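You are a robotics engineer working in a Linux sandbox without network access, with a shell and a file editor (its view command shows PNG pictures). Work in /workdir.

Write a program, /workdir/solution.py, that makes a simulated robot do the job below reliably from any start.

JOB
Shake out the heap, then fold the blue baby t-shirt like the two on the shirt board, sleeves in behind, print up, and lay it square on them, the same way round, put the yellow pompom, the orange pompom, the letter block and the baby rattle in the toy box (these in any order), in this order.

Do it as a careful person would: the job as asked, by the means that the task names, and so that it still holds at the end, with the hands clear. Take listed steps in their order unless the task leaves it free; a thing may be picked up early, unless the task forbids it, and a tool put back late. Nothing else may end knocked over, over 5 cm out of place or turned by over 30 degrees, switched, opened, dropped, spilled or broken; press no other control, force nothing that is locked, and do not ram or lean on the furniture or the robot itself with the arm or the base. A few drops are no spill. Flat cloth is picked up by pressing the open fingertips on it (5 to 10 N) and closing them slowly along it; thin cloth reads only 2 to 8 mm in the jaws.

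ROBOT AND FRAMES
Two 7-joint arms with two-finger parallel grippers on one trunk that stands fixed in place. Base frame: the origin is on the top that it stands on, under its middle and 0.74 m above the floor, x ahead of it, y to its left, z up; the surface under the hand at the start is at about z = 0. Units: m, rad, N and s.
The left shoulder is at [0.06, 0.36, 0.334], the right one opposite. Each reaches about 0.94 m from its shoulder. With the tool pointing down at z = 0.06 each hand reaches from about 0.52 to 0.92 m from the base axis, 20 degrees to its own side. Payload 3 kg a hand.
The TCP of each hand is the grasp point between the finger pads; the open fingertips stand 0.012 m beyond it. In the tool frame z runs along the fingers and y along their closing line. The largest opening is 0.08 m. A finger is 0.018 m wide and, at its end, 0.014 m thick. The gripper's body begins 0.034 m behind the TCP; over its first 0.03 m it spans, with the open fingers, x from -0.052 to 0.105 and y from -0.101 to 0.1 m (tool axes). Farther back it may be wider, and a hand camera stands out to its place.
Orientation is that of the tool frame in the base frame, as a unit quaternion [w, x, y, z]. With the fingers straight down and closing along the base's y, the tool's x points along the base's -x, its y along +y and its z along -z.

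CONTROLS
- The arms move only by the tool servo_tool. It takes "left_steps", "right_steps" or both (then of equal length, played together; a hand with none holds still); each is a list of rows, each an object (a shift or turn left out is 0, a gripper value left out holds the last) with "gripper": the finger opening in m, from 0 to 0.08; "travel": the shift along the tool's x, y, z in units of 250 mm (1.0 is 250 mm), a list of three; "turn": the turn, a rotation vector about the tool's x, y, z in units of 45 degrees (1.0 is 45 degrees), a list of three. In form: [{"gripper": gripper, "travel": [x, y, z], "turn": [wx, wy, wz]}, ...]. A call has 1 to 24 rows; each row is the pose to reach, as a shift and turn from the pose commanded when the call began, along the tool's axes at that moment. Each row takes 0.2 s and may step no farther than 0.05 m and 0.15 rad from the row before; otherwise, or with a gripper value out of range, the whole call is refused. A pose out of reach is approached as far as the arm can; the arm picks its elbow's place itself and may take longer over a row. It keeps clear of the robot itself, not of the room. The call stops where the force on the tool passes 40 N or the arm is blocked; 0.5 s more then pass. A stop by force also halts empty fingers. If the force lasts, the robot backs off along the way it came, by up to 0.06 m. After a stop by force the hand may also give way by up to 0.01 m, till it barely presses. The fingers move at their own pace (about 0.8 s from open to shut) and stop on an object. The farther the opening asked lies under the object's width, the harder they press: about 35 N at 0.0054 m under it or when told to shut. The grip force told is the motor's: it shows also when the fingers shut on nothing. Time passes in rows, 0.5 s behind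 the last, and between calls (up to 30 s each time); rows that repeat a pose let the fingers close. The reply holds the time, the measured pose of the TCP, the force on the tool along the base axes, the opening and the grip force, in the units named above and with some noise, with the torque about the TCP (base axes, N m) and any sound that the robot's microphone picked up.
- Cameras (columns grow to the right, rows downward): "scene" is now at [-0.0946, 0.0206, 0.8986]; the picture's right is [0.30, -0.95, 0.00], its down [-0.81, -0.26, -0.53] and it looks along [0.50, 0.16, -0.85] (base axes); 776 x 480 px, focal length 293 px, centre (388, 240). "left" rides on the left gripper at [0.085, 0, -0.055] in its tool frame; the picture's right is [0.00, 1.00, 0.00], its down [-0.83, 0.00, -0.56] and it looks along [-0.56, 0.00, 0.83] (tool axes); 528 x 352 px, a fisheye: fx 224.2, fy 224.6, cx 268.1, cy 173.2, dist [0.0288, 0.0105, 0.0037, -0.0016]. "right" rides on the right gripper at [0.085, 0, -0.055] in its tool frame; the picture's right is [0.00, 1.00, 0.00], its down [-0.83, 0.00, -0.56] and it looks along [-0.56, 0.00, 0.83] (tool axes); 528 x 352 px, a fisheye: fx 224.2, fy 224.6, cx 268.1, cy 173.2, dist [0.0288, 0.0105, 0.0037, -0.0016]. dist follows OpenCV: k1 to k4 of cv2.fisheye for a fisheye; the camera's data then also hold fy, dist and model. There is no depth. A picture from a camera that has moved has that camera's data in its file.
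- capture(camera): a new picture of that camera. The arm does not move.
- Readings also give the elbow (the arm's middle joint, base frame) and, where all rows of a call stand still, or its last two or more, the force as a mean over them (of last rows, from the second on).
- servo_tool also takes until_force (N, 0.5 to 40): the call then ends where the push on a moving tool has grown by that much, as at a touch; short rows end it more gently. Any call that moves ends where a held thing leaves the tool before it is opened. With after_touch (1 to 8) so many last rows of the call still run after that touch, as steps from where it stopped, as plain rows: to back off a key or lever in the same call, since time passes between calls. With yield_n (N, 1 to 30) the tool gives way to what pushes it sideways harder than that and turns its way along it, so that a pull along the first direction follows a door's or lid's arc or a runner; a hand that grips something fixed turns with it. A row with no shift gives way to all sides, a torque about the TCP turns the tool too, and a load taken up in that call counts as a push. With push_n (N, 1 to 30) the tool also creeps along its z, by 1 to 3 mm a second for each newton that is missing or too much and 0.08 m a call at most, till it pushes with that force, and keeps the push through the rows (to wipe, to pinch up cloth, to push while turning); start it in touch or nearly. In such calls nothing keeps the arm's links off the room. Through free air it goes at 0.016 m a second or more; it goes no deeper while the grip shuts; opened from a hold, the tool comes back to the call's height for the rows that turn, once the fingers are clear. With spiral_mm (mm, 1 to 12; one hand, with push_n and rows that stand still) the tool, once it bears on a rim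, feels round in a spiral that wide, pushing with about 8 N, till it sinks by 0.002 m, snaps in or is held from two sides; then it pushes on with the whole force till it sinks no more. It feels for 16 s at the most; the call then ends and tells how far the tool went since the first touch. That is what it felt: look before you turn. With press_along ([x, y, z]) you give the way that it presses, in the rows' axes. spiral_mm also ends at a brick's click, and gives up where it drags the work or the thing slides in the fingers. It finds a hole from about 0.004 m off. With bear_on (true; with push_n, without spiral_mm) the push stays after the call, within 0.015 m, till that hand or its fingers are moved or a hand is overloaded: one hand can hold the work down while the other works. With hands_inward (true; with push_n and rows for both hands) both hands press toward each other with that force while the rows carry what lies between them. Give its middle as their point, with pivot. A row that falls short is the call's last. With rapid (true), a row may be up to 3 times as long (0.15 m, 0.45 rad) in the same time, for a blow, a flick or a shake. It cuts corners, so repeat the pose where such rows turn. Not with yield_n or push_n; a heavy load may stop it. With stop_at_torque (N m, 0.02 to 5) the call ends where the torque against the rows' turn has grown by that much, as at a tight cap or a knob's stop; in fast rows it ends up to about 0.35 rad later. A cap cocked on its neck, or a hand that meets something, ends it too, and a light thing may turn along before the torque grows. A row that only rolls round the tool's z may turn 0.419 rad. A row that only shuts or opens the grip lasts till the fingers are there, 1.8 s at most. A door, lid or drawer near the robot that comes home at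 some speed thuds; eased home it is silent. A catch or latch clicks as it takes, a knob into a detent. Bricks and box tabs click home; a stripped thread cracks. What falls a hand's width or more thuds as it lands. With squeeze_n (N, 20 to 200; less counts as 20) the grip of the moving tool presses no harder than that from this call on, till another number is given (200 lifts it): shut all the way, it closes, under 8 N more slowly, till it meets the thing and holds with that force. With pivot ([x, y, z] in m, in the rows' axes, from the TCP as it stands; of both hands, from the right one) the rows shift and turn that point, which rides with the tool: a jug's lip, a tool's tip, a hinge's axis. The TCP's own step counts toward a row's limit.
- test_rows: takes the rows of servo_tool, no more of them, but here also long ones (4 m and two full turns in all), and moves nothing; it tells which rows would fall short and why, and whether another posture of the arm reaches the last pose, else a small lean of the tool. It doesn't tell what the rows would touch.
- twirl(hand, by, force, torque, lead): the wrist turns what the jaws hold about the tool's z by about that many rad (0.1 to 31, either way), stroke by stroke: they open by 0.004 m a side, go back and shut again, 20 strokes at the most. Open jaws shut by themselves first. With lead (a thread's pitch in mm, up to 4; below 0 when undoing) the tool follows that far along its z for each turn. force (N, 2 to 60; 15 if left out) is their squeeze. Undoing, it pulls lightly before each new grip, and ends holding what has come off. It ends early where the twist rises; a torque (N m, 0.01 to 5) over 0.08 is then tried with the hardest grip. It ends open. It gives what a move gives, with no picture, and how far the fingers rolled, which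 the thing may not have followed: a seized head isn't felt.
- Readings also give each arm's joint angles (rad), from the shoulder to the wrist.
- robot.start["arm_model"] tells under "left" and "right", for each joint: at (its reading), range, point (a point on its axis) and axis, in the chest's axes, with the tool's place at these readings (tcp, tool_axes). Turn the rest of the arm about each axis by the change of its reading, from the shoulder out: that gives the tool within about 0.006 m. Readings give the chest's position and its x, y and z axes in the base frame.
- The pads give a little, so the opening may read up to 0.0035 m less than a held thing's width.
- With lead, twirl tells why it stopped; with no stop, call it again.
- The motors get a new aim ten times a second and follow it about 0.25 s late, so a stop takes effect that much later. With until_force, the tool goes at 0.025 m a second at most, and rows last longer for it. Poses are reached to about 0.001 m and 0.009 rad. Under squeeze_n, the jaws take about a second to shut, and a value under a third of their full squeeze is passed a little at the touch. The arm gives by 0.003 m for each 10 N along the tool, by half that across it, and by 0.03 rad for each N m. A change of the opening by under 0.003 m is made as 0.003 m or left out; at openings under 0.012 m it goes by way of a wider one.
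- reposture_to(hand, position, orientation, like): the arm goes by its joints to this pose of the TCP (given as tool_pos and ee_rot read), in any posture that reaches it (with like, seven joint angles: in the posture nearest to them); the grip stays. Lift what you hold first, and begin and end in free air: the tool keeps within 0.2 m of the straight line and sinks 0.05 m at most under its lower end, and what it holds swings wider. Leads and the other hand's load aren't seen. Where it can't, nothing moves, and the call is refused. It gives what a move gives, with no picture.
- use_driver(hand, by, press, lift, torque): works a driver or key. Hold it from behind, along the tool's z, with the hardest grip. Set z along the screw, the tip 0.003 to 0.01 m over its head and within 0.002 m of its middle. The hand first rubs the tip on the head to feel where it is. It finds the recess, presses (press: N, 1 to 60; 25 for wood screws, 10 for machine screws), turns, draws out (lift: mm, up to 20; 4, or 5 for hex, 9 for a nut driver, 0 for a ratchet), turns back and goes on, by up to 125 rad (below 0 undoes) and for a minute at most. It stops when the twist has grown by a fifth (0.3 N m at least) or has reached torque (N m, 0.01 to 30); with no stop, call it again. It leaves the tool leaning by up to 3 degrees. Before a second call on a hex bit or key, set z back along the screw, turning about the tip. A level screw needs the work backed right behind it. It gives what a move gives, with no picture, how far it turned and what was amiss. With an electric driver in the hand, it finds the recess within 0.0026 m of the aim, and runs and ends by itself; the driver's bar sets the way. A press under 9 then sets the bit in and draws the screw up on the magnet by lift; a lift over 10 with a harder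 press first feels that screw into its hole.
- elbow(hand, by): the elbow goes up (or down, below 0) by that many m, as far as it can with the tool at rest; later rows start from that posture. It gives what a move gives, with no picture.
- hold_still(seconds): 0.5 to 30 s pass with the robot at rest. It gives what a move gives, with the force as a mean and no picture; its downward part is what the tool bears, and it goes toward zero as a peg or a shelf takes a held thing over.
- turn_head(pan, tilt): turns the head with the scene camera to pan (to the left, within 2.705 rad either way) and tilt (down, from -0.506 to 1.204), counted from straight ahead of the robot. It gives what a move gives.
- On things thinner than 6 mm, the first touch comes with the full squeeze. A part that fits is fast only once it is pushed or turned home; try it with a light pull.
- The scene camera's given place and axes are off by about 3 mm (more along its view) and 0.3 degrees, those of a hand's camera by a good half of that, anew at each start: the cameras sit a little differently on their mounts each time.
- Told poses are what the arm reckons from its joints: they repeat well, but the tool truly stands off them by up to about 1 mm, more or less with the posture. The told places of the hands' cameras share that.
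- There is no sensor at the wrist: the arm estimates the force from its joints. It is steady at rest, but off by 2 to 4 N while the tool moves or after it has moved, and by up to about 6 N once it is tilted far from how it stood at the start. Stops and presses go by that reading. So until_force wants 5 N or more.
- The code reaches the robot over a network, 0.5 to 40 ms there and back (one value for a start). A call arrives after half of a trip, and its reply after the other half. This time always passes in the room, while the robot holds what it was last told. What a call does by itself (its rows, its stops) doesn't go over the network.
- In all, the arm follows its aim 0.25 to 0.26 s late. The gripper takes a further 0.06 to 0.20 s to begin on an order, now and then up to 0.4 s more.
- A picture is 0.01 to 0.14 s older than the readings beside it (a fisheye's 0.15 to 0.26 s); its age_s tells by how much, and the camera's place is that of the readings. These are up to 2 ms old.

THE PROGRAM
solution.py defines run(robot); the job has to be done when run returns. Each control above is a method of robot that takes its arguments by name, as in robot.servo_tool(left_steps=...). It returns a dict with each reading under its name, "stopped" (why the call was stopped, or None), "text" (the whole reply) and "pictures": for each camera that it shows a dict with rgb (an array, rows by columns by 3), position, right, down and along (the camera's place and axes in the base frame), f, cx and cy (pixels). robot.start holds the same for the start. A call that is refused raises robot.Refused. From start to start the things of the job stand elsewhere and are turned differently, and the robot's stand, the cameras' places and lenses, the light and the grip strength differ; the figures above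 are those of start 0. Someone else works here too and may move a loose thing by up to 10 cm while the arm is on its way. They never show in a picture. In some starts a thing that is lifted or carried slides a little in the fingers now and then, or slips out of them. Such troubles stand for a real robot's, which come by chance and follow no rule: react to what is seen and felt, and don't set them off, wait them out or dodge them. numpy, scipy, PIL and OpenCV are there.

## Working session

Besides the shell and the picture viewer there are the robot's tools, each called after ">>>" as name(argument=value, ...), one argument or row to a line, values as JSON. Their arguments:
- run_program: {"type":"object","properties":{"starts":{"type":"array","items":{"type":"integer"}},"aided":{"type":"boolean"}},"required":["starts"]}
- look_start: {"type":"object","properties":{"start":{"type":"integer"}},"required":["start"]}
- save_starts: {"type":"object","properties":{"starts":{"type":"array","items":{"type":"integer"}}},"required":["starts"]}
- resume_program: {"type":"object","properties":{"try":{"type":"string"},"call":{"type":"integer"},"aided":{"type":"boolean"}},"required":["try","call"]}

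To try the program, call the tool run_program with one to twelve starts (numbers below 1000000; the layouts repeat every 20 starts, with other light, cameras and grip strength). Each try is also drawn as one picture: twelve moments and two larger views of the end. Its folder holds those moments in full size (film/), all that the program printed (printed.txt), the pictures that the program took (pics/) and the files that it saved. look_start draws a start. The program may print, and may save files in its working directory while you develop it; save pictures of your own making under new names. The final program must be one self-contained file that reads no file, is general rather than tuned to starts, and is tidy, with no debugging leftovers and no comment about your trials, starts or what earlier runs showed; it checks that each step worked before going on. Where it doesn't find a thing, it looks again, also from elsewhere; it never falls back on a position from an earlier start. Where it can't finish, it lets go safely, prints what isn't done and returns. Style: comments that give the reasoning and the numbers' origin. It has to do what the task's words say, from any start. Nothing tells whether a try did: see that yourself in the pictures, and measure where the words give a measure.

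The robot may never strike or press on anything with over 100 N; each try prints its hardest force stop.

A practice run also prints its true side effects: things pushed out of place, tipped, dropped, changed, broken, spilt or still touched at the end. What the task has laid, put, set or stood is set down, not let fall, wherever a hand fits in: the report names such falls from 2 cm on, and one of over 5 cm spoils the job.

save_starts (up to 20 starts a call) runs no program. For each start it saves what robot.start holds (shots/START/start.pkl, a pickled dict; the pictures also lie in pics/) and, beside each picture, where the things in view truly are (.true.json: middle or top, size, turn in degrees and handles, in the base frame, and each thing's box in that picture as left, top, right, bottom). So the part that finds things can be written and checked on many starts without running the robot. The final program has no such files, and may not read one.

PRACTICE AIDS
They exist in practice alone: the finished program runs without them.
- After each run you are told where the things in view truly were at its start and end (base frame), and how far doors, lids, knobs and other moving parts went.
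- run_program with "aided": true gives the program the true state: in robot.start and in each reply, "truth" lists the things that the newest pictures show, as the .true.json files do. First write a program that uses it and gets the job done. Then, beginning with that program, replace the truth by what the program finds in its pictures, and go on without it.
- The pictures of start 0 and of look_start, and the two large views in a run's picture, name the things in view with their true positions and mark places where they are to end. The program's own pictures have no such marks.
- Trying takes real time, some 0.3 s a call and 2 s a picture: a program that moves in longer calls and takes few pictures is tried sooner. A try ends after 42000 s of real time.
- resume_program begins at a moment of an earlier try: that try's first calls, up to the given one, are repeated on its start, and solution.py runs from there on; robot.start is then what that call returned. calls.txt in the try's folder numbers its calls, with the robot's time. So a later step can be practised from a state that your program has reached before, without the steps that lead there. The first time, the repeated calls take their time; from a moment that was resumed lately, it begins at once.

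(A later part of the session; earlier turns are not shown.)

View /workdir/pics/a.png

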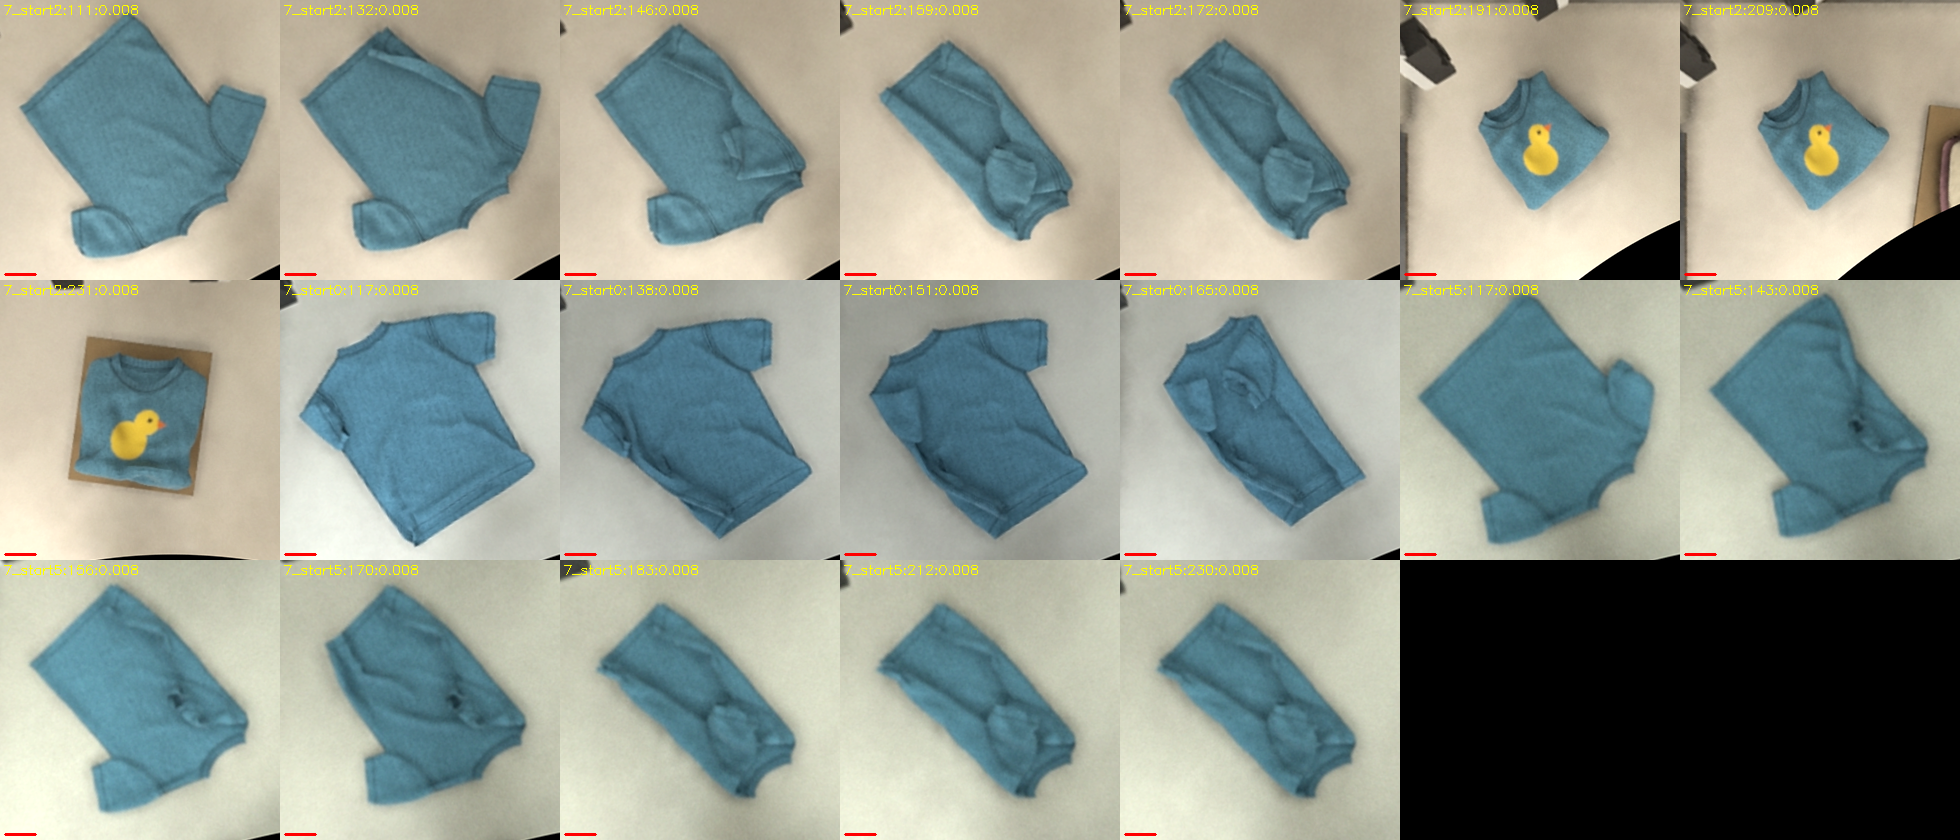

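```bash
cd /workdir; ls; wc -l src/*.py dev/*.py; cat build.sh
```

```text
bak
build.sh
common.py
dev
lg.py
mock.py
mont.py
ov.py
pics
runs
sh2.py
sheet.py
shots
solution.py
src
start0
sv.py
t_arm.py
t_fit.py
t_hold.py
t_p.py
t_plan.py
t_side.py
t_things.py
tv.py
    93 src/10_head.py
   182 src/20_vision.py
    95 src/30_things.py
   237 src/40_rig.py
    91 src/50_desk.py
   146 src/52_board.py
   250 src/55_model.py
   385 src/60_shirt.py
   169 src/65_stack.py
   204 src/70_toys.py
    50 src/80_main.py
    62 dev/base.py
    15 dev/e1.py
    24 dev/e10.py
    42 dev/e11.py
    28 dev/e12.py
    23 dev/e13.py
    11 dev/e2.py
    16 dev/e3.py
    61 dev/e4.py
    35 dev/e5.py
    12 dev/e6.py
    51 dev/e7.py
    32 dev/e8.py
    11 dev/e9.py
    88 dev/fit.py
    17 dev/kin.py
    28 dev/log.py
     7 dev/m_stack.py
    10 dev/piles.py
    12 dev/r35.py
     9 dev/stages.py
    15 dev/t_13.py
    12 dev/t_brk.py
    23 dev/t_cap.py
    26 dev/t_cap2.py
    14 dev/t_cap3.py
    12 dev/t_chk.py
    17 dev/t_d2.py
    15 dev/t_data.py
    21 dev/t_dock.py
    18 dev/t_edge.py
    34 dev/t_fit2.py
    22 dev/t_flat.py
    12 dev/t_land.py
    20 dev/t_mock.py
    14 dev/t_post.py
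    16 dev/t_push.py
     6 dev/t_sw.py
    19 dev/t_tow.py
    36 dev/vis0.py
    11 dev/w.py
    48 dev/x.py
    27 dev/x1.py
    72 dev/x_common.py
  3006 total
#!/bin/sh
cat src/[1-8]*.py dev/log.py dev/$1.py > solution.py && python3 -m pyflakes solution.py 2>/dev/null; python3 -c "import ast;ast.parse(open('solution.py').read())" && wc -l solution.py
```

```bash
cd /workdir; cat src/1*.py src/2*.py
```

```text
"""Shake out a baby t-shirt, fold it like those on the shirt board, lay it on them, and box the toys.

All seeing is done in top views: a picture is projected onto a level plane, things are cut out by
colour, and their known outlines are matched to the cut-outs. Lengths are in m, angles in rad.
"""
import contextlib
import functools
import itertools
import re

import cv2
import numpy as np
from scipy.spatial import cKDTree
from scipy.spatial.transform import Rotation

HANDS = ('left', 'right')
SHOULDER = {'left': np.array([0.06, 0.36]), 'right': np.array([0.06, -0.36])}


class Setback(Exception):
    """A step did not work; the caller looks again and tries anew."""


class GiveUp(Exception):
    """A part of the job cannot be done."""


def report(setback):
    print(f'Trying again: {setback}.')


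# ---------------------------------------------------------------- plane geometry

def unit(angle):
    return np.stack([np.cos(angle), np.sin(angle)], -1)


def bearing(v):
    return np.arctan2(v[..., 1], v[..., 0])


def wrap(angle, period=2 * np.pi):
    return (angle + period / 2) % period - period / 2


def length(v):
    return np.linalg.norm(v, axis=-1)


def turned(points, angle):
    points = np.asarray(points, float)
    c, s = np.cos(angle), np.sin(angle)
    return np.stack([c * points[..., 0] - s * points[..., 1], s * points[..., 0] + c * points[..., 1]], -1)


def rectangle(along, across):
    return np.array([(-1, -1), (1, -1), (1, 1), (-1, 1)]) * (along / 2, across / 2)


def lattice(xs, ys):
    return np.stack(np.meshgrid(xs, ys), -1).reshape(-1, 2)


def edge_points(polygon, step=0.005):
    """Evenly spaced points round a polygon, with their outward normals."""
    polygon = np.asarray(polygon, float)
    if cv2.contourArea(polygon.astype(np.float32), oriented=True) < 0:
        polygon = polygon[::-1]
    ring = np.vstack([polygon, polygon[:1]])
    run = np.r_[0, np.cumsum(length(np.diff(ring, axis=0)))]
    at = np.arange(0, run[-1], step)
    points = np.stack([np.interp(at, run, ring[:, k]) for k in (0, 1)], 1)
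    way = np.roll(points, -2, 0) - np.roll(points, 2, 0)
    return points, turned(way, -np.pi / 2) / np.maximum(length(way), 1e-9)[:, None]


def beyond(polygon, points):
    """How far each point lies outside a polygon (below 0: inside)."""
    ring = np.asarray(polygon, np.float32)
    return -np.array([cv2.pointPolygonTest(ring, (float(x), float(y)), True) for x, y in points])


class Place:
    """Where a flat thing lies: the origin of its own frame and the bearing of its first axis."""

    def __init__(self, at, heading):
        self.at, self.heading = np.array(at, float), heading

    def world(self, own):
        return self.at + turned(own, self.heading)

    def own(self, world):
        return turned(np.asarray(world) - self.at, -self.heading)


# ---------------------------------------------------------------- top views

# The grid covers the desk in front of the robot; 2 mm is about what the cameras resolve there.
CELL, CORNER = 0.002, np.array([0.80, 0.50])
GRID = CORNER - CELL * np.stack(np.meshgrid(np.arange(370), np.arange(690), indexing='ij'), -1)


def project(picture, points):
    d = points - np.asarray(picture['position'])
    x, y, z = (d @ np.asarray(picture[axis]) for axis in ('right', 'down', 'along'))
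    if picture.get('model') == 'fisheye':
        r = np.maximum(np.hypot(x, y), 1e-9)
        angle = np.arctan2(r, z)
        scale = angle * np.polyval([*picture['dist'][::-1], 1], angle ** 2) / r
    else:
        scale = 1 / np.maximum(z, 1e-6)
    return picture['cx'] + picture['f'] * x * scale, picture['cy'] + picture.get('fy', picture['f']) * y * scale


def balanced(rgb):
    """The picture without its colour cast: desk, wall and robot, which fill most of it, are grey."""
    rgb = rgb.astype(np.float32)
    sample = rgb[::4, ::4].reshape(-1, 3)
    low, high = sample.min(1), sample.max(1)
    grey = sample[(low > 40) & (high < 250) & (low > 0.62 * high) & (sample[:, 2] < 1.25 * sample[:, 0])]
    return rgb / np.median(grey / grey.mean(1, keepdims=True), axis=0) if len(grey) > 200 else rgb


def square(cells):
    return np.ones((cells, cells), np.uint8)


class TopView:
    """Pictures projected onto the level plane at height z; each cell comes from the nearest camera."""

    def __init__(self, pictures, z):
        self.rgb = np.zeros((*GRID.shape[:2], 3), np.float32)
        nearest = np.full(GRID.shape[:2], np.inf)
        for picture in pictures:
            rows, columns = picture['rgb'].shape[:2]
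            u, v = project(picture, np.dstack([GRID, np.full(GRID.shape[:2], z)]))
            seen = (u > 1) & (u < columns - 1) & (v > 1) & (v < rows - 1)
            if picture.get('model') == 'fisheye':
                # The hand's own fingers begin at 0.64 of the picture's height, the dark rim at 1.15 f.
                seen &= (v < 0.62 * rows) & (np.hypot(u - picture['cx'], v - picture['cy']) < 1.1 * picture['f'])
            away = np.where(seen, length(GRID - np.asarray(picture['position'])[:2]), np.inf)
            rgb = cv2.remap(balanced(picture['rgb']), np.float32(u - 0.5), np.float32(v - 0.5), cv2.INTER_LINEAR)
            self.rgb[away < nearest] = rgb[away < nearest]
            nearest = np.minimum(nearest, away)
        self.seen, self.z, self.eye = np.isfinite(nearest), z, np.asarray(pictures[0]['position'])
        r, g, b = np.moveaxis(cv2.GaussianBlur(self.rgb, (0, 0), 0.8) + 4, -1, 0)
        # Colour ratios that do not change with brightness; all are 0 on grey.
        self.warm, self.red, self.yellow = (r - b) / (r + b), (r - g) / (r + g), (g - b) / (g + b)

    def sees(self, points):
        cells = np.clip(np.round((CORNER - points) / CELL).astype(int), 0, np.array(self.seen.shape) - 1)
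        return cv2.erode(self.seen.astype(np.uint8), square(5))[cells[..., 0], cells[..., 1]] > 0

    def blobs(self, mask, gap=0.01, least=0.0002):
        """Filled patches of a mask, largest first; gaps are bridged, specks under `least` m2 dropped."""
        mask = cv2.morphologyEx((mask & self.seen).astype(np.uint8), cv2.MORPH_OPEN, square(3))
        mask = cv2.morphologyEx(mask, cv2.MORPH_CLOSE, square(int(gap / CELL) | 1))
        rings, _ = cv2.findContours(mask, cv2.RETR_EXTERNAL, cv2.CHAIN_APPROX_NONE)
        rings = [ring for ring in rings if cv2.contourArea(ring) * CELL ** 2 > least]
        return [Blob(self, ring) for ring in sorted(rings, key=cv2.contourArea, reverse=True)]

    def shirt(self):
        # The blue cloth reads about -0.28 warm and -0.19 red; the limits lie half way to grey.
        blobs = self.blobs((self.warm < -0.15) & (self.red < -0.09), least=0.002)
        return blobs[0] if blobs else None

    def duck(self):
        """Cells in the colour of the shirts' print, which reads about 0.5 yellow and 0.07 red."""
        return self.seen & (self.yellow > 0.27) & (self.red < 0.13)

    def square_edges(self, at, inner, outer):
        """The bearing, within 45 degrees of x, of the edges of a square that show in a ring round a point."""
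        along, across = np.gradient(cv2.GaussianBlur(self.rgb[..., 0], (0, 0), 0.6))
        slope = (along + 1j * across)[(length(GRID - at) > inner) & (length(GRID - at) < outer)]
        return float(np.angle(np.sum(slope ** 4 / (np.abs(slope) ** 2 + 1))) / 4)

    def cardboard(self):
        """Cells in the colour of the box and the shirt board: about 0.27 warm and 0.11 red."""
        return (self.warm > 0.16) & (self.red > 0.05) & (self.yellow > 0.08) & (self.warm < 0.45)


class Blob:
    """A patch in a top view: its cells and the part of its rim that is a true edge, not the view's."""

    def __init__(self, view, ring):
        self.view, self.ring = view, ring
        self.mask = cv2.drawContours(np.zeros(GRID.shape[:2], np.uint8), [ring], -1, 1, -1) > 0
        self.points = GRID[self.mask]
        self.centre, self.area = self.points.mean(0), len(self.points) * CELL ** 2
        self.polygon = CORNER - CELL * ring[:, 0, ::-1]
        rim, normals = edge_points(self.polygon)
        row, column = np.round((CORNER - rim) / CELL).astype(int).T
        true_edge = cv2.erode(view.seen.astype(np.uint8), square(7), borderValue=0)[row, column] > 0
        self.whole = bool(true_edge.all())
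        # The ring runs through the outermost cells' middles, half a cell inside the edge.
        self.rim, self.normals = (rim + normals * CELL / 2)[true_edge], normals[true_edge]

    def hull(self, *others):
        return Blob(self.view, cv2.convexHull(np.vstack([blob.ring for blob in (self, *others)])))

    def block(self):
        """The least rectangle round it, as place, sides and a height that cloth stays under."""
        middle, sides, degrees = cv2.minAreaRect(self.polygon.astype(np.float32))
        return Place(middle, np.radians(degrees)), np.array(sides), 0.05

    def cuboid(self, sides, bottom, top):
        """The place of the cuboid whose silhouette is most like this patch, and the mean miss of the rim."""
        eye, fits = self.view.eye, []
        spread = (eye[2] - self.view.z) / (eye[2] - np.array([bottom, top]))
        for heading in np.radians(np.arange(-90, 90, 2)):
            place = Place(self.centre, heading)
            for _ in range(2):
                corners = eye[:2] + (place.world(rectangle(*sides)) - eye[:2]) * spread[:, None, None]
                silhouette = cv2.convexHull(corners.reshape(-1, 2).astype(np.float32))[:, 0]
                moments = cv2.moments(silhouette)
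                shift = self.centre - np.array([moments['m10'], moments['m01']]) / moments['m00']
                place.at += shift
            fits.append((np.abs(beyond(silhouette + shift, self.rim)).mean(), place))
        miss, place = min(fits, key=lambda fit: fit[0])
        return place, miss


class Outline:
    """The known outline of a flat thing, to be matched to a rim that may show only a part of it."""

    NEAR = 0.006    # a rim point this near counts as on the outline: two pixels of the scene camera

    def __init__(self, polygon, part=slice(None)):
        self.polygon = np.asarray(polygon, float)
        self.points, self.normals = (values[part] for values in edge_points(polygon))
        self.tree = cKDTree(self.oriented(self.points, self.normals))

    @staticmethod
    def oriented(points, normals):
        """Points for a neighbour search in which an edge facing another way counts as farther."""
        return np.hstack([points, 0.008 * normals])

    def settle(self, place, blob, within=0.02):
        """Slide the outline from `place` onto the blob's rim, heeding ever nearer points only."""
        for reach in np.maximum(within * 0.75 ** np.arange(8), 0.007):
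            rim = place.own(blob.rim)
            away, k = self.tree.query(self.oriented(rim, turned(blob.normals, -place.heading)))
            near = away < reach
            if near.sum() < 10:
                break
            rim, normal = rim[near], self.normals[k[near]]
            rates = np.column_stack([normal, rim[:, 0] * normal[:, 1] - rim[:, 1] * normal[:, 0]])
            misses = ((rim - self.points[k[near]]) * normal).sum(1)
            # The small damping holds still what a lone straight edge leaves free.
            step = np.linalg.solve(rates.T @ rates + np.diag([0.5, 0.5, 0.002]), rates.T @ misses)
            place = Place(place.world(step[:2]), place.heading + step[2])
        return place

    def shown(self, place, blob):
        """For each point of the outline, whether the blob's rim runs there."""
        rim = cKDTree(self.oriented(place.own(blob.rim), turned(blob.normals, -place.heading)))
        return rim.query(self.oriented(self.points, self.normals))[0] < 1.3 * self.NEAR

    def score(self, place, blob):
        """Rim on the outline speaks for a place, rim well outside it against."""
        return self.shown(place, blob).sum() - 0.7 * (beyond(self.polygon, place.own(blob.rim)) > 2 * self.NEAR).sum()

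    def find(self, blob):
        """Likely places, best first: rim points vote for the shifts that put a like-facing edge on them."""
        bin_size, peaks = 0.008, []
        for heading in np.radians(np.arange(0, 360, 4)):
            i, j = np.nonzero(blob.normals @ turned(self.normals, heading).T > 0.95)
            bins = np.round((blob.rim[i] - turned(self.points[j], heading) - blob.centre) / bin_size).astype(int) + 100
            votes = np.bincount(bins[:, 0] * 200 + bins[:, 1], minlength=40000).reshape(200, 200)
            votes = cv2.GaussianBlur(votes.astype(np.float32), (3, 3), 0.7)
            best = np.array(np.unravel_index(votes.argmax(), votes.shape))
            peaks.append((votes.max(), Place(blob.centre + (best - 100) * bin_size, heading)))
        tops = [p for k, p in enumerate(peaks) if p[0] >= max(peaks[k - 1][0], peaks[(k + 1) % len(peaks)][0])]
        places = [self.settle(place, blob) for _, place in sorted(tops, key=lambda p: -p[0])[:10]]
        return sorted(places, key=lambda place: -self.score(place, blob))
```

```bash
cd /workdir; cat src/3*.py src/4*.py
```

```text
# ---------------------------------------------------------------- the things on the desk

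# The shirt board's first axis points to the collars.
BOARD_SIZE, BOARD_TOP = np.array([0.24, 0.21]), 0.006
BOARD = Outline(rectangle(*BOARD_SIZE))
PILE_SIZE, PILE_TOP = np.array([0.178, 0.163]), 0.046
BOX_SIZE, BOX_RIM, BOX_FLOOR = np.array([0.15, 0.18]), 0.056, 0.010
TOY_BOARD_TOP, TUB_RIM = 0.006, 0.07


def find_pile(pictures):
    """The place of the folded shirts, heading toward their collars, or None."""
    view, top = TopView(pictures, 0.005), TopView(pictures, PILE_TOP)
    # The grey shirts hardly differ from the desk, but they lie square and in the middle of their board.
    for duck in top.blobs(top.duck(), least=0.0008):
        # They may hide stretches of the board's margin, so all its pieces round the print are taken.
        pieces = view.blobs(view.cardboard() & (length(GRID - duck.centre) < 0.21), least=0.0004)
        board = pieces[0].hull(*pieces) if pieces else None
        if board and 0.7 < board.area / BOARD_SIZE.prod() < 1.3:
            place = BOARD.find(board)[0]
            if BOARD.shown(place, board).mean() > 0.55 and length(duck.centre - place.at) < 0.07:
                # The print lies toward the fold, away from the collar.
                return Place(place.at, wrap(place.heading + np.pi * (place.own(duck.centre)[0] > 0)))
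    return None


def find_box(pictures):
    """The place of the toy box, heading away from the robot across its long sides, or None."""
    view = TopView(pictures, BOX_RIM)
    for blob in view.blobs(view.cardboard(), gap=0.006, least=0.02):
        body = cv2.morphologyEx(blob.mask.astype(np.uint8), cv2.MORPH_OPEN, square(11)) > 0
        for box in view.blobs(body, least=0.02)[:1]:
            if box.whole and view.cardboard()[box.mask].mean() > 0.55:
                place, miss = box.hull().cuboid(BOX_SIZE, TOY_BOARD_TOP, BOX_RIM)
                if miss < 0.005:
                    return place
    return None


class Toy:
    """A kind of toy: the width that the jaws meet, half its height and its outline from above."""

    def __init__(self, name, width, half_height, sides):
        self.name, self.width, self.half_height, self.sides = name, width, half_height, np.array(sides)


RATTLE = Toy('baby rattle', 0.013, 0.015, (0.094, 0.030))
BLOCK = Toy('letter block', 0.036, 0.018, (0.036, 0.036))
YELLOW = Toy('yellow pompom', 0.043, 0.022, (0.045, 0.045))
ORANGE = Toy('orange pompom', 0.043, 0.022, (0.045, 0.045))


def find_toys(pictures, box):
    """The places of the toys that show, on their board, near it or in the box."""
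    view = TopView(pictures, 0.025)
    own = box.own(GRID)
    about = (np.abs(own - (-0.09, 0)) < (0.32, 0.24)).all(-1)
    found = {}
    pompom = (view.yellow > 0.35) & about
    for toy, mask in ((YELLOW, pompom & (view.red > 0.11) & (view.red < 0.25)), (ORANGE, pompom & (view.red >= 0.25))):
        for blob in view.blobs(mask, least=0.0007)[:1]:
            if blob.whole and blob.area < 0.003:
                found[toy] = Place(blob.centre, 0)
    ends = view.blobs((view.red > 0.24) & (view.yellow < 0.22) & about, gap=0.006, least=0.00025)[:2]
    if len(ends) == 2 and all(end.whole for end in ends) and 0.055 < length(ends[0].centre - ends[1].centre) < 0.09:
        found[RATTLE] = Place((ends[0].centre + ends[1].centre) / 2, bearing(ends[0].centre - ends[1].centre))
    # The green letters and frames make the block yellower for its red than cardboard and the rattle's handle.
    wood = (view.yellow > 0.07) & (view.yellow < 0.33) & (view.warm > 0) & about
    for toy, place in found.items():
        wood &= (np.abs(place.own(GRID)) > toy.sides / 2 + 0.002).any(-1)
    lettered = cv2.morphologyEx((wood & (view.yellow - view.red > 0.085)).astype(np.uint8), cv2.MORPH_OPEN, square(2))
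    for blob in view.blobs(wood & (cv2.dilate(lettered, square(3)) > 0), least=0.0009):
        if blob.whole and blob.area < 0.005:
            top = TOY_BOARD_TOP + 2 * BLOCK.half_height
            place, miss = blob.hull().cuboid(BLOCK.sides, TOY_BOARD_TOP, top)
            if miss < 0.005:
                # The frame on its top face tells the heading better than the silhouette does.
                found[BLOCK] = Place(place.at, TopView(pictures, top).square_edges(place.at, 0.012, 0.023))
                break
    return found


def find_tub_side(pictures, box):
    """The y of the right side of the sewing tub, which stands behind the box and is grey like the desk.

    Its rim shows as a thin bright line along x. If it doesn't, the side is put at the end of the search.
    """
    view = TopView(pictures, TUB_RIM)
    rows, ys = np.abs(GRID[:, 0, 0] - box.at[0] - 0.19) < 0.04, GRID[0, :, 1]
    brightness = np.log(view.rgb[rows].mean((0, 2)) + 1)
    ridge = brightness - (np.roll(brightness, 3) + np.roll(brightness, -3)) / 2
    ridge[np.abs(ys - box.at[1] + 0.115) > 0.075] = 0
    return ys[ridge.argmax()] - 0.004 if ridge.max() > 0.03 else box.at[1] - 0.19


# ---------------------------------------------------------------- moving

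STRAIGHT_DOWN = np.diag([-1.0, 1.0, -1.0])
FINGERTIP = 0.012       # the fingertips stand this far beyond the TCP
WRIST = 0.22            # and the wrist this far behind it
WRIST_RANGE = 2.3       # the last joint turns 2.9 either way, but near its ends the elbow swings out


class Pose:
    """A hand pointing down: TCP, the bearing toward which its camera looks, and the lean of its top.

    The jaws close across that bearing. `grip` None keeps the opening.
    """

    def __init__(self, at, z, facing, grip=None, lean=(0, 0)):
        self.at, self.z, self.facing = np.array(at, float), float(z), float(facing)
        self.grip, self.lean = grip, np.array(lean, float)

    def but(self, **changes):
        return Pose(**{**vars(self), **changes})

    def raised(self, z):
        """The pose backed off along the fingers to height z."""
        return self.but(at=self.at + self.lean * (z - self.z), z=z)

    def axes(self):
        tip = Rotation.from_rotvec([-self.lean[1], self.lean[0], 0]) * Rotation.from_rotvec([0, 0, self.facing])
        return tip.as_matrix() @ STRAIGHT_DOWN


# At rest the hands are out of the scene camera's view of the middle of the desk, with the elbows up.
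PARKED = {'left': Pose((0.38, 0.36), 0.3, -0.8, 0.04), 'right': Pose((0.42, -0.52), 0.3, 0.4, 0.04)}
RESTING = {'left': [0, -0.7, 0, 2.8, 0, 1.0, -0.8], 'right': [-0.4, -0.45, 0, 2.6, 0, 1.0, -0.8]}
RESTING_ELBOW = {'left': np.array([-0.08, 0.36, 0.63]), 'right': np.array([0, -0.335, 0.655])}


def wrist_middle(hand, at):
    """The facing at which the last joint stands in the middle of its useful range."""
    return bearing(at - SHOULDER[hand]) + (-0.4 if hand == 'left' else 0.4)


def wrist_turn(hand, pose):
    return wrap(pose.facing - wrist_middle(hand, pose.at))


def facing_for(hand, at, closing, like=None):
    """Of the two facings that close the jaws along a bearing, the one nearer to `like` or to mid-range."""
    middle = wrist_middle(hand, at)
    like = middle if like is None else like
    options = [f for f in (closing - np.pi / 2, closing + np.pi / 2) if abs(wrap(f - middle)) < WRIST_RANGE]
    return min(options, key=lambda f: abs(wrap(f - like)))


def lack(gap, wanted):
    """The cost of a gap that is too small; costs are squared lengths."""
    return np.maximum(wanted - gap, 0) ** 2


def strain(hand, wrist, z):
    """The cost of having a wrist over a point and its TCP at height z.

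    Upper arm and forearm span 0.69, the wrist stands 0.1 beyond them, and at z = 0.127 it is level with
    the shoulder. The gaps that it wants from both shoulders and the trunk, and their weights, are fitted
    to test_rows: at a cost of 0.03 ** 2 half of all poses fail.
    """
    reach, farthest = length(wrist - SHOULDER[hand]), 0.1 + np.sqrt(0.69 ** 2 - (z - 0.127) ** 2)
    return (6 * lack(farthest, reach) + 0.17 * lack(reach, 0.31) + 3 * lack(reach, 0.27)
            + 0.17 * lack(length(wrist + SHOULDER[hand] * (-1, 1)), 0.26) + 0.08 * lack(length(wrist), 0.23))


def jostling(left, right):
    """The cost, fitted likewise, of each wrist's nearness to the other wrist and to the other arm."""
    cost = 0.05 * lack(length(left - right), 0.26)
    for shoulder, wrist, other in ((SHOULDER['left'], left, right), (SHOULDER['right'], right, left)):
        arm, other = wrist - shoulder, other - shoulder
        nearest = arm * np.clip((arm * other).sum(-1) / length(arm) ** 2, 0, 1)[..., None]
        cost = cost + 0.03 * lack(length(other - nearest), 0.16)
    return cost


def between(hand, a, b, t):
    """A point on the way from a to b; it goes round the hand's shoulder instead of passing close to it."""
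    a, b = a - SHOULDER[hand], b - SHOULDER[hand]
    point = a + t * (b - a)
    return SHOULDER[hand] + point * max(1, min(length(a), length(b), 0.36) / length(point))


def overhead(hand, at, z):
    """The pose in which a hand's camera looks nearly straight down on a point, from 0.08 over z."""
    out = unit(bearing(at - SHOULDER[hand]))
    return Pose(at + 0.05 * out, z, bearing(out), 0.04, 0.35 * out)


def each(poses, change):
    return {hand: change(pose) for hand, pose in poses.items()}


def thinned(poses, count):
    """At most so many of the poses, evenly picked and with the last one."""
    return [poses[round(k)] for k in np.linspace(len(poses) - 1, 0, min(count, len(poses)))[::-1]]


class Rig:
    """The robot, commanded by lists of poses for one hand or both."""

    def __init__(self, robot):
        self.robot, self.state = robot, robot.start

    def call(self, tool, **arguments):
        try:
            reply = getattr(self.robot, tool)(**arguments)
        except self.robot.Refused as refusal:
            raise Setback(f'{tool} was refused: {refusal}') from refusal
        if 'left_tool_pos' in reply:
            self.state = reply
        return reply

    def picture(self, camera):
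        return self.call('capture', camera=camera)['pictures'][camera]

    def opening(self, hand):
        return self.state[hand + '_gripper_width']

    def measured(self, hand):
        w, x, y, z = self.state[hand + '_ee_rot']
        return np.array(self.state[hand + '_tool_pos'], float), Rotation.from_quat([x, y, z, w]).as_matrix()

    def pose(self, hand):
        tcp, axes = self.measured(hand)
        top = -axes[:2, 2]
        lean = top * np.arcsin(min(length(top), 1)) / max(length(top), 1e-9)
        level = Rotation.from_rotvec([lean[1], -lean[0], 0]).as_matrix() @ axes
        return Pose(tcp[:2], tcp[2], bearing(-level[:2, 0]), lean=lean)

    def miss(self, hand, pose):
        """How far a hand is from a pose; a turn counts by how far it moves the ends of the gripper's body."""
        tcp, axes = self.measured(hand)
        return max(length(tcp - np.r_[pose.at, pose.z]), 0.1 * Rotation.from_matrix(axes.T @ pose.axes()).magnitude())

    def paths(self, goals, step, turn):
        """Poses from where the hands are through their goals, in step with each other.

        A wrist turns through the middle of its range, never across the gap between its ends.
        """
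        goals = {hand: [poses] if isinstance(poses, Pose) else poses for hand, poses in goals.items()}
        last, paths = {hand: self.pose(hand) for hand in goals}, {hand: [] for hand in goals}
        for stage in zip(*goals.values()):
            legs, count = [], 1
            for hand, b in zip(goals, stage):
                a = last[hand]
                swing = wrap(wrist_middle(hand, b.at) - wrist_middle(hand, a.at)) + wrist_turn(hand, b) - wrist_turn(hand, a)
                pace = 8 * length(np.diff([between(hand, a.at, b.at, t / 8) for t in range(9)], axis=0)).max()
                count = max(count, np.hypot(pace, b.z - a.z) / step,
                            np.hypot(swing, length(b.lean - a.lean)) / turn)
                legs.append((hand, a, b, swing))
                last[hand] = b
            for hand, a, b, swing in legs:
                paths[hand] += [Pose(between(hand, a.at, b.at, t), a.z + t * (b.z - a.z), a.facing + t * swing, b.grip,
                                     a.lean + t * (b.lean - a.lean))
                                for t in np.linspace(0, 1, int(np.ceil(count)) + 1)[1:]]
        return paths

    def rows(self, hand, poses):
        """Poses as the servo's rows: along the tool's axes, in units of 0.25 m and 45 degrees."""
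        tcp, axes = self.measured(hand)
        return [{'travel': (axes.T @ (np.r_[pose.at, pose.z] - tcp) / 0.25).tolist(),
                 'turn': (Rotation.from_matrix(axes.T @ pose.axes()).as_rotvec() / (np.pi / 4)).tolist(),
                 **({} if pose.grip is None else {'gripper': float(pose.grip)})} for pose in poses]

    def reaches(self, goals):
        """Whether the arms can come to rest in these poses, one after the other.

        Near each other they need more than one row to make way, so each pose is asked twice and the second
        answer counts. Four rows lead up to the first pose, so that the wrists turn the right way round.
        """
        lead, rows = self.paths(each(goals, lambda poses: poses[0]), step=0.05, turn=0.2), {}
        for hand, poses in goals.items():
            poses = poses[:2] + thinned(poses[2:], 8)
            rows[hand + '_steps'] = self.rows(hand, thinned(lead[hand], 4) + [pose for pose in poses for _ in range(2)])
        last = len(rows[hand + '_steps'])
        short = ','.join(re.findall(r'fall short: row ([\d, ]+)', self.call('test_rows', **rows)['text']))
        return not set(map(int, re.findall(r'\d+', short))) & set(range(last, last - 2 * len(poses), -2))

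    def play(self, paths, **options):
        """Send rows, 24 to a call; gives the reason if the robot stopped."""
        for first in range(0, len(next(iter(paths.values()))), 24):
            rows = {hand + '_steps': self.rows(hand, path[first:first + 24]) for hand, path in paths.items()}
            stopped = self.call('servo_tool', **rows, **options)['stopped']
            if stopped:
                return stopped
        return None

    def move(self, goals, step=0.04, rest=0):
        """Go through the goals. The steps stay a little under the servo's limits of 0.05 m and 0.15 rad.

        An arm that has to make way for the other falls behind and ends the call; the rest then goes slower.
        """
        paths, delays = self.paths(goals, step, 0.125), 0
        while count := len(next(iter(paths.values()))):
            part = each(paths, lambda path: (path + path[-1:] * rest)[:24])
            stopped = self.play(part)
            misses = np.max([[self.miss(hand, pose) for pose in path] for hand, path in part.items()], 0)
            if not stopped and misses[-1] < (0.006 if delays < 2 else 0.02):
                paths = each(paths, lambda path: path[24:])
            elif delays == 4 or 'force' in (stopped or ''):
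                raise Setback(f'the hands did not get where they were sent: {stopped}')
            else:
                delays += 1
                paths = self.paths(each(paths, lambda path: path[min(misses.argmin() + 1, count - 1):]), 0.018, 0.07)

    def aim_for(self, goals, **options):
        """Go as far toward the goals as the arms can, where it doesn't matter exactly how far that is."""
        with contextlib.suppress(Setback):
            self.move(goals, **options)

    def park(self, hands=HANDS):
        """Bring empty hands to their rest, by the joints where an arm has wound itself up."""
        goals = {hand: [self.pose(hand).raised(max(self.pose(hand).z, 0.12)), PARKED[hand]] for hand in hands}
        if self.reaches(goals):
            self.play(self.paths(goals, 0.04, 0.14))
        for hand in [*hands, *hands]:
            rest = PARKED[hand]
            if length(self.pose(hand).at - rest.at) > 0.02 or length(self.state[hand + '_elbow'] - RESTING_ELBOW[hand]) > 0.13:
                x, y, z, w = Rotation.from_matrix(rest.axes()).as_quat()
                if self.pose(hand).z < 0.2:
                    self.aim_for({hand: self.pose(hand).raised(0.2).but(grip=rest.grip)})
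                with contextlib.suppress(Setback):
                    self.call('reposture_to', hand=hand, position=[*rest.at, rest.z], orientation=[w, x, y, z], like=RESTING[hand])

    def feel_down(self, goals):
        """Lower the hands to their goals or to the first touch; 6 N is just over the reading's error."""
        return bool(self.play(self.paths(goals, 0.01, 0.1), until_force=6))

    def grip(self, openings, **options):
        self.call('servo_tool', **{hand + '_steps': [{'gripper': float(v)}] for hand, v in openings.items()}, **options)
```

```bash
cd /workdir; cat src/50*.py src/52*.py
```

```text
# ---------------------------------------------------------------- the room to work in

# The outposts of a hand in tool axes: the undersides of the gripper's body, of its camera and of the
# block on its other side, and the wrist.
OUTPOSTS = np.array([(x, y, -0.034) for x in (-0.022, 0.022) for y in np.linspace(-0.1, 0.1, 7)]
                    + [(x, y, -0.040) for x in (0.07, 0.105) for y in (-0.03, 0.03)] + [(-0.052, 0, -0.044)]
                    + [(*(0.07 * unit(k * np.pi / 3)), -0.28) for k in range(6)])


def gap_to(place, sides, points):
    """How far points lie outside a rectangle (below 0: inside)."""
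    over = np.abs(place.own(points)) - np.asarray(sides) / 2
    return length(np.maximum(over, 0)) + np.minimum(over.max(-1), 0)


def room_among(blocks, points, z):
    """The gap from points at height z to the nearest block, given as place, sides and top.

    Heights are known better than places, so a gap over a block counts threefold.
    """
    return functools.reduce(np.minimum, (np.maximum(gap_to(place, sides, points), 3 * (z - top)) for place, sides, top in blocks))


def room_table(blocks):
    """room_among as a function that looks its answers up, since planning asks at millions of points."""
    table = room_among(blocks, GRID[::2, ::2], np.arange(0, 0.09, CELL)[:, None, None])

    def room(points, z):
        cells = np.broadcast_arrays(np.divide(z, CELL), *np.moveaxis((CORNER - points) / (2 * CELL), -1, 0))
        return table[tuple(np.clip(np.round(c).astype(int), 0, n - 1) for c, n in zip(cells, table.shape))]
    return room


def hand_room(room, pose, shifts=np.zeros(2)):
    """The least gap round a hand, or one such gap for each of many shifts of its pose."""
    points = np.r_[pose.at, pose.z] + OUTPOSTS @ pose.axes().T
    return room(points[:, :2] + shifts[..., None, :], points[:, 2]).min(-1)


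class Desk:
    """What stands round the free middle of the desk, as blocks with a height."""

    def __init__(self, box, pile, tub_side):
        self.box = box
        # The box stands at the far end of the toy board, and the tub, 0.2 deep, between it and the wall.
        self.toy_board = Place(box.world((-0.09, 0)), box.heading)
        self.wall, self.right_end = box.at[0] + 0.305, box.at[1] - 0.89
        self.fixed = [(Place((self.wall - 0.105, tub_side + 0.135), 0), (0.21, 0.27), TUB_RIM),
                      (Place((self.wall + 0.5, 0), 0), (1, 3), 2),
                      (Place((0, 0), 0), (0.18, 0.2), 2)]
        feet = [(Place(foot, 0), (0.16, 0.18), 0.3) for foot in SHOULDER.values()]
        # The toys lie well inside their board's edge; the pompoms, at its near end, stand higher than the block.
        toys = [(self.toy_board, (0.35, 0.18), TOY_BOARD_TOP + 2 * BLOCK.half_height),
                (Place(box.world((-0.225, 0)), box.heading), (0.08, 0.18), TOY_BOARD_TOP + 2 * YELLOW.half_height)]
        self.blocks = [*self.fixed, *feet, *toys, (box, BOX_SIZE, BOX_RIM), (self.toy_board, (0.35, 0.2), TOY_BOARD_TOP)]
        # The lane is a strip along x for laying the bunched shirt, which is up to 0.3 wide, beside the toys.
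        self.lane = box.at[1] - 0.28
        self.place_pile(pile)

    def place_pile(self, pile):
        self.pile = pile
        self.room = room_table([*self.blocks, (pile, BOARD_SIZE, BOARD_TOP), (pile, PILE_SIZE, PILE_TOP)])

    def ground(self, point):
        """The height of what bears the shirt at a point."""
        return PILE_TOP if gap_to(self.pile, PILE_SIZE, point) < 0 else 0.0


def survey(rig):
    """Park the arms and find the box and the pile, from the head first and then from the hands."""
    rig.call('turn_head', pan=-0.15, tilt=1.05)
    rig.park()
    scene = rig.picture('scene')
    box, pile = find_box([scene]), find_pile([scene])
    for x in (0.42, 0.34, 0.5):
        if box is None:
            rig.move({'left': Pose((x, 0.32), 0.38, -np.pi / 2)}, rest=1)
            box = find_box([rig.picture('left')])
        if pile is None:
            rig.move({'right': overhead('right', np.array([x, -0.48]), 0.45)}, rest=1)
            pile = find_pile([rig.picture('right')])
    if box is None or pile is None:
        raise GiveUp('the toy box was not found' if box is None else 'the pile of folded shirts was not found')
    # The head's places are up to 0.015 off; a hand's camera, which looks straight down, does better.
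    rig.aim_for({'left': Pose(box.at + (0.03, -0.1), 0.36, -np.pi / 2, lean=(0, -0.2))}, rest=1)
    close = rig.picture('left')
    box = find_box([close]) or box
    rig.park(['left'])
    return Desk(box, pile, find_tub_side([close], box))


# ---------------------------------------------------------------- sliding the shirt board

# A push is given by the edge that is pushed (its bearing in the board's axes), the bend of the board's way in rad/m
# and its length. It goes square to that edge, so the fingertips need no friction.
PUSHES = np.array([(edge, bend, run) for edge in np.arange(4) * np.pi / 2 for bend in np.arange(-5.5, 5.6, 0.5)
                   for run in np.arange(0.015, 0.31, 0.007)])
# The hand leans away so that its camera clears the pile, also with the blue shirt on it. At this height the
# fingertips then pass 0.001 over the desk, and they meet the board when the TCP is 0.009 from its edge.
PUSH_LEAN, PUSH_HEIGHT, PUSH_GAP = 0.4, 0.0155, 0.009
PUSH_COST = 0.01 ** 2   # one more push is worth it to end 0.007 nearer to the goal


def pushed(place, pushes, part):
    """The board's place after a part of each push; at -1, the place from which the push leads to `place`."""
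    edge, bend, run = pushes.T
    turn = part * run * bend
    chord = part * run * np.sinc(turn / (2 * np.pi))
    return Place(place.at - chord[..., None] * unit(place.heading + edge + turn / 2), place.heading + turn)


def pushing_point(place, pushes, gap=PUSH_GAP):
    """The TCP's point at the board's edge, heading outward.

    The board's friction acts at its corners, so a line of force about 0.125 ** 2 * bend beside the middle gives
    that bend. The board stays flush with both fingertips while that line passes between them.
    """
    edge, bend, _ = pushes.T
    depth, width = (np.abs(unit(edge + turn)) @ BOARD_SIZE / 2 for turn in (0, np.pi / 2))
    aside = np.clip(0.125 ** 2 * bend, 0.052 - width, width - 0.052)
    return Place(Place(place.at, place.heading + edge).world(np.stack([depth + gap, aside], -1)), place.heading + edge)


def coordinates(place):
    """Places as points in which a turn counts by how far it moves the board's sides."""
    return np.concatenate([place.at, 0.1 * unit(place.heading)], -1)


class Board:
    """The shirt board is slid aside to make room for the flat shirt, fetched for the left hand, and put back.

    The right hand pushes it by an edge with both fingertips, so that the pile isn't touched.
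    """

    def __init__(self, rig, desk):
        self.rig, self.desk, self.home = rig, desk, None

    def find(self):
        for shift in (0, 0.08, -0.06):
            known = self.desk.pile
            self.rig.aim_for({'right': overhead('right', known.at + (shift, 0), 0.3 + abs(shift))}, rest=1)
            pile = find_pile([self.rig.picture('right')])
            if pile:
                # A print that lies astray on the board may suggest the wrong end for the collars.
                self.desk.place_pile(Place(pile.at, known.heading + wrap(pile.heading - known.heading, np.pi)))
                note('board', pile.at, np.degrees(self.desk.pile.heading).round(1))
                return self.desk.pile
        raise Setback('the pile of folded shirts was not found')

    def effort(self, room, start, pushes, part):
        """The cost of pushes: a little for each, and the gaps that the board, the fingers and the arm lack on the way."""
        worst = 0
        for done in np.linspace(0, part, 4):
            place = pushed(start, pushes, done)
            hand = pushing_point(place, pushes, 0.025)
            wrist = hand.world((WRIST * PUSH_LEAN, 0))
            corners = np.array([place.world(corner) for corner in rectangle(*BOARD_SIZE)])
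            fingers = np.array([hand.world((0.01, side)) for side in (-0.055, 0.055)])
            worst = np.maximum(worst, 4 * lack(room(np.vstack([corners, fingers]), 0).min(0), 0.02)
                               + lack(corners[..., 1].min(0), self.desk.right_end - 0.01) + lack(place.at[..., 0], 0.33)
                               + 4 * lack(self.desk.wall - wrist[..., 0], 0.11)
                               + 2 * lack(length(wrist - SHOULDER['right']), 0.32)
                               + 0.1 * lack(-abs(wrap(hand.heading - wrist_middle('right', hand.at))), 0.1 - WRIST_RANGE))
        return worst + PUSH_COST + 0.0002 * pushes[:, 2]

    def origins(self, room, ends, pushes, most):
        """From where the pushes lead to the ends, cheapest first; both are rows of x, y, heading and cost."""
        found = []
        for part in np.array_split(ends, 1 + len(ends) // 300):
            end = Place(part[:, None, :2], part[:, None, 2])
            start, cost = pushed(end, pushes, -1), part[:, None, 3] + self.effort(room, end, pushes, -1)
            found.append(np.dstack([start.at, start.heading % (2 * np.pi), cost])[cost < most])
        found = np.vstack(found)
        return found[found[:, 3].argsort()]

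    def pushes_toward(self, room, goal):
        """The first pushes of the best plans, best first.

        The places that lead to the goal are searched backward, push by push, with one place to a cell of 0.025.
        A first push counts as leading to such a place at the cost of the miss.
        """
        after = np.column_stack([coordinates(pushed(self.desk.pile, PUSHES, 1)), np.zeros(len(PUSHES))])
        first, rest = self.effort(room, self.desk.pile, PUSHES, 1), np.inf
        found = fresh = np.array([(*goal.at, goal.heading, 0)])
        visited = np.zeros(0)
        for pushes in [PUSHES] + 5 * [PUSHES[::13]]:
            # The cost enters the neighbour search as one more coordinate.
            nodes = np.column_stack([coordinates(Place(found[:, :2], found[:, 2])), np.sqrt(found[:, 3] / 2)])
            rest = np.minimum(rest, 2 * cKDTree(nodes).query(after)[0] ** 2)
            found = self.origins(room, fresh, pushes, min((first + rest).min() - PUSH_COST, 0.04 ** 2))
            cells, firsts = np.unique(np.round(found[:, :3] / (0.025, 0.025, 0.25)) @ (1, 100, 10000), return_index=True)
            fresh, visited = found[firsts[~np.isin(cells, visited)]], np.union1d(visited, cells)
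            if not len(found):
                break
        return PUSHES[np.argsort(first + rest)]

    def pusher(self, push, part, gap=PUSH_GAP):
        hand = pushing_point(pushed(self.desk.pile, push, part), push, gap)
        return Pose(hand.at, PUSH_HEIGHT, hand.heading, 0.08, PUSH_LEAN * unit(hand.heading))

    def push(self, choices):
        for push in choices[:300:12]:
            first, last = self.pusher(push, 0, gap=0.025), self.pusher(push, 1, gap=0.02)
            way = [self.pusher(push, part) for part in np.linspace(0, 1, 2 + int(push[2] * max(50, 9 * abs(push[1]))))]
            if self.rig.reaches({'right': [first.raised(0.15), first, *way]}):
                break
        else:
            raise Setback('the shirt board is out of reach')
        note('push', push, 'to', pushed(self.desk.pile, push, 1).at, np.degrees(pushed(self.desk.pile, push, 1).heading).round(1))
        self.rig.move({'right': [first.raised(0.15), first.raised(0.035)]})
        self.rig.feel_down({'right': first})
        if self.rig.pose('right').z > first.z + 0.003:
            raise Setback('the fingers did not get down beside the shirt board')
        self.home = self.home or self.desk.pile
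        self.desk.place_pile(pushed(self.desk.pile, push, 1))
        self.rig.move({'right': [*way, last, last.raised(0.15)]})

    def slide(self, goal, slack, *cloth):
        """Bring the board to a place, keeping clear of the block of any cloth on the desk."""
        note('slide to', goal.at, np.degrees(goal.heading).round())
        room = room_table([*self.desk.blocks, *cloth])
        for pushes in range(12):
            # The longer it takes, the sooner it is good enough.
            if length(coordinates(self.find()) - coordinates(goal)) < slack * max(1, pushes / 6):
                return
            try:
                self.push(self.pushes_toward(room, goal))
            except Setback as setback:
                report(setback)
                self.rig.park(['right'])
        raise Setback('the shirt board does not go where it is pushed')

    def aside(self):
        """Its place near the desk's end, square to it."""
        return Place((np.clip(self.desk.pile.at[0], 0.4, 0.46), self.desk.right_end + 0.115), np.pi * np.round(self.desk.pile.heading / np.pi))
```

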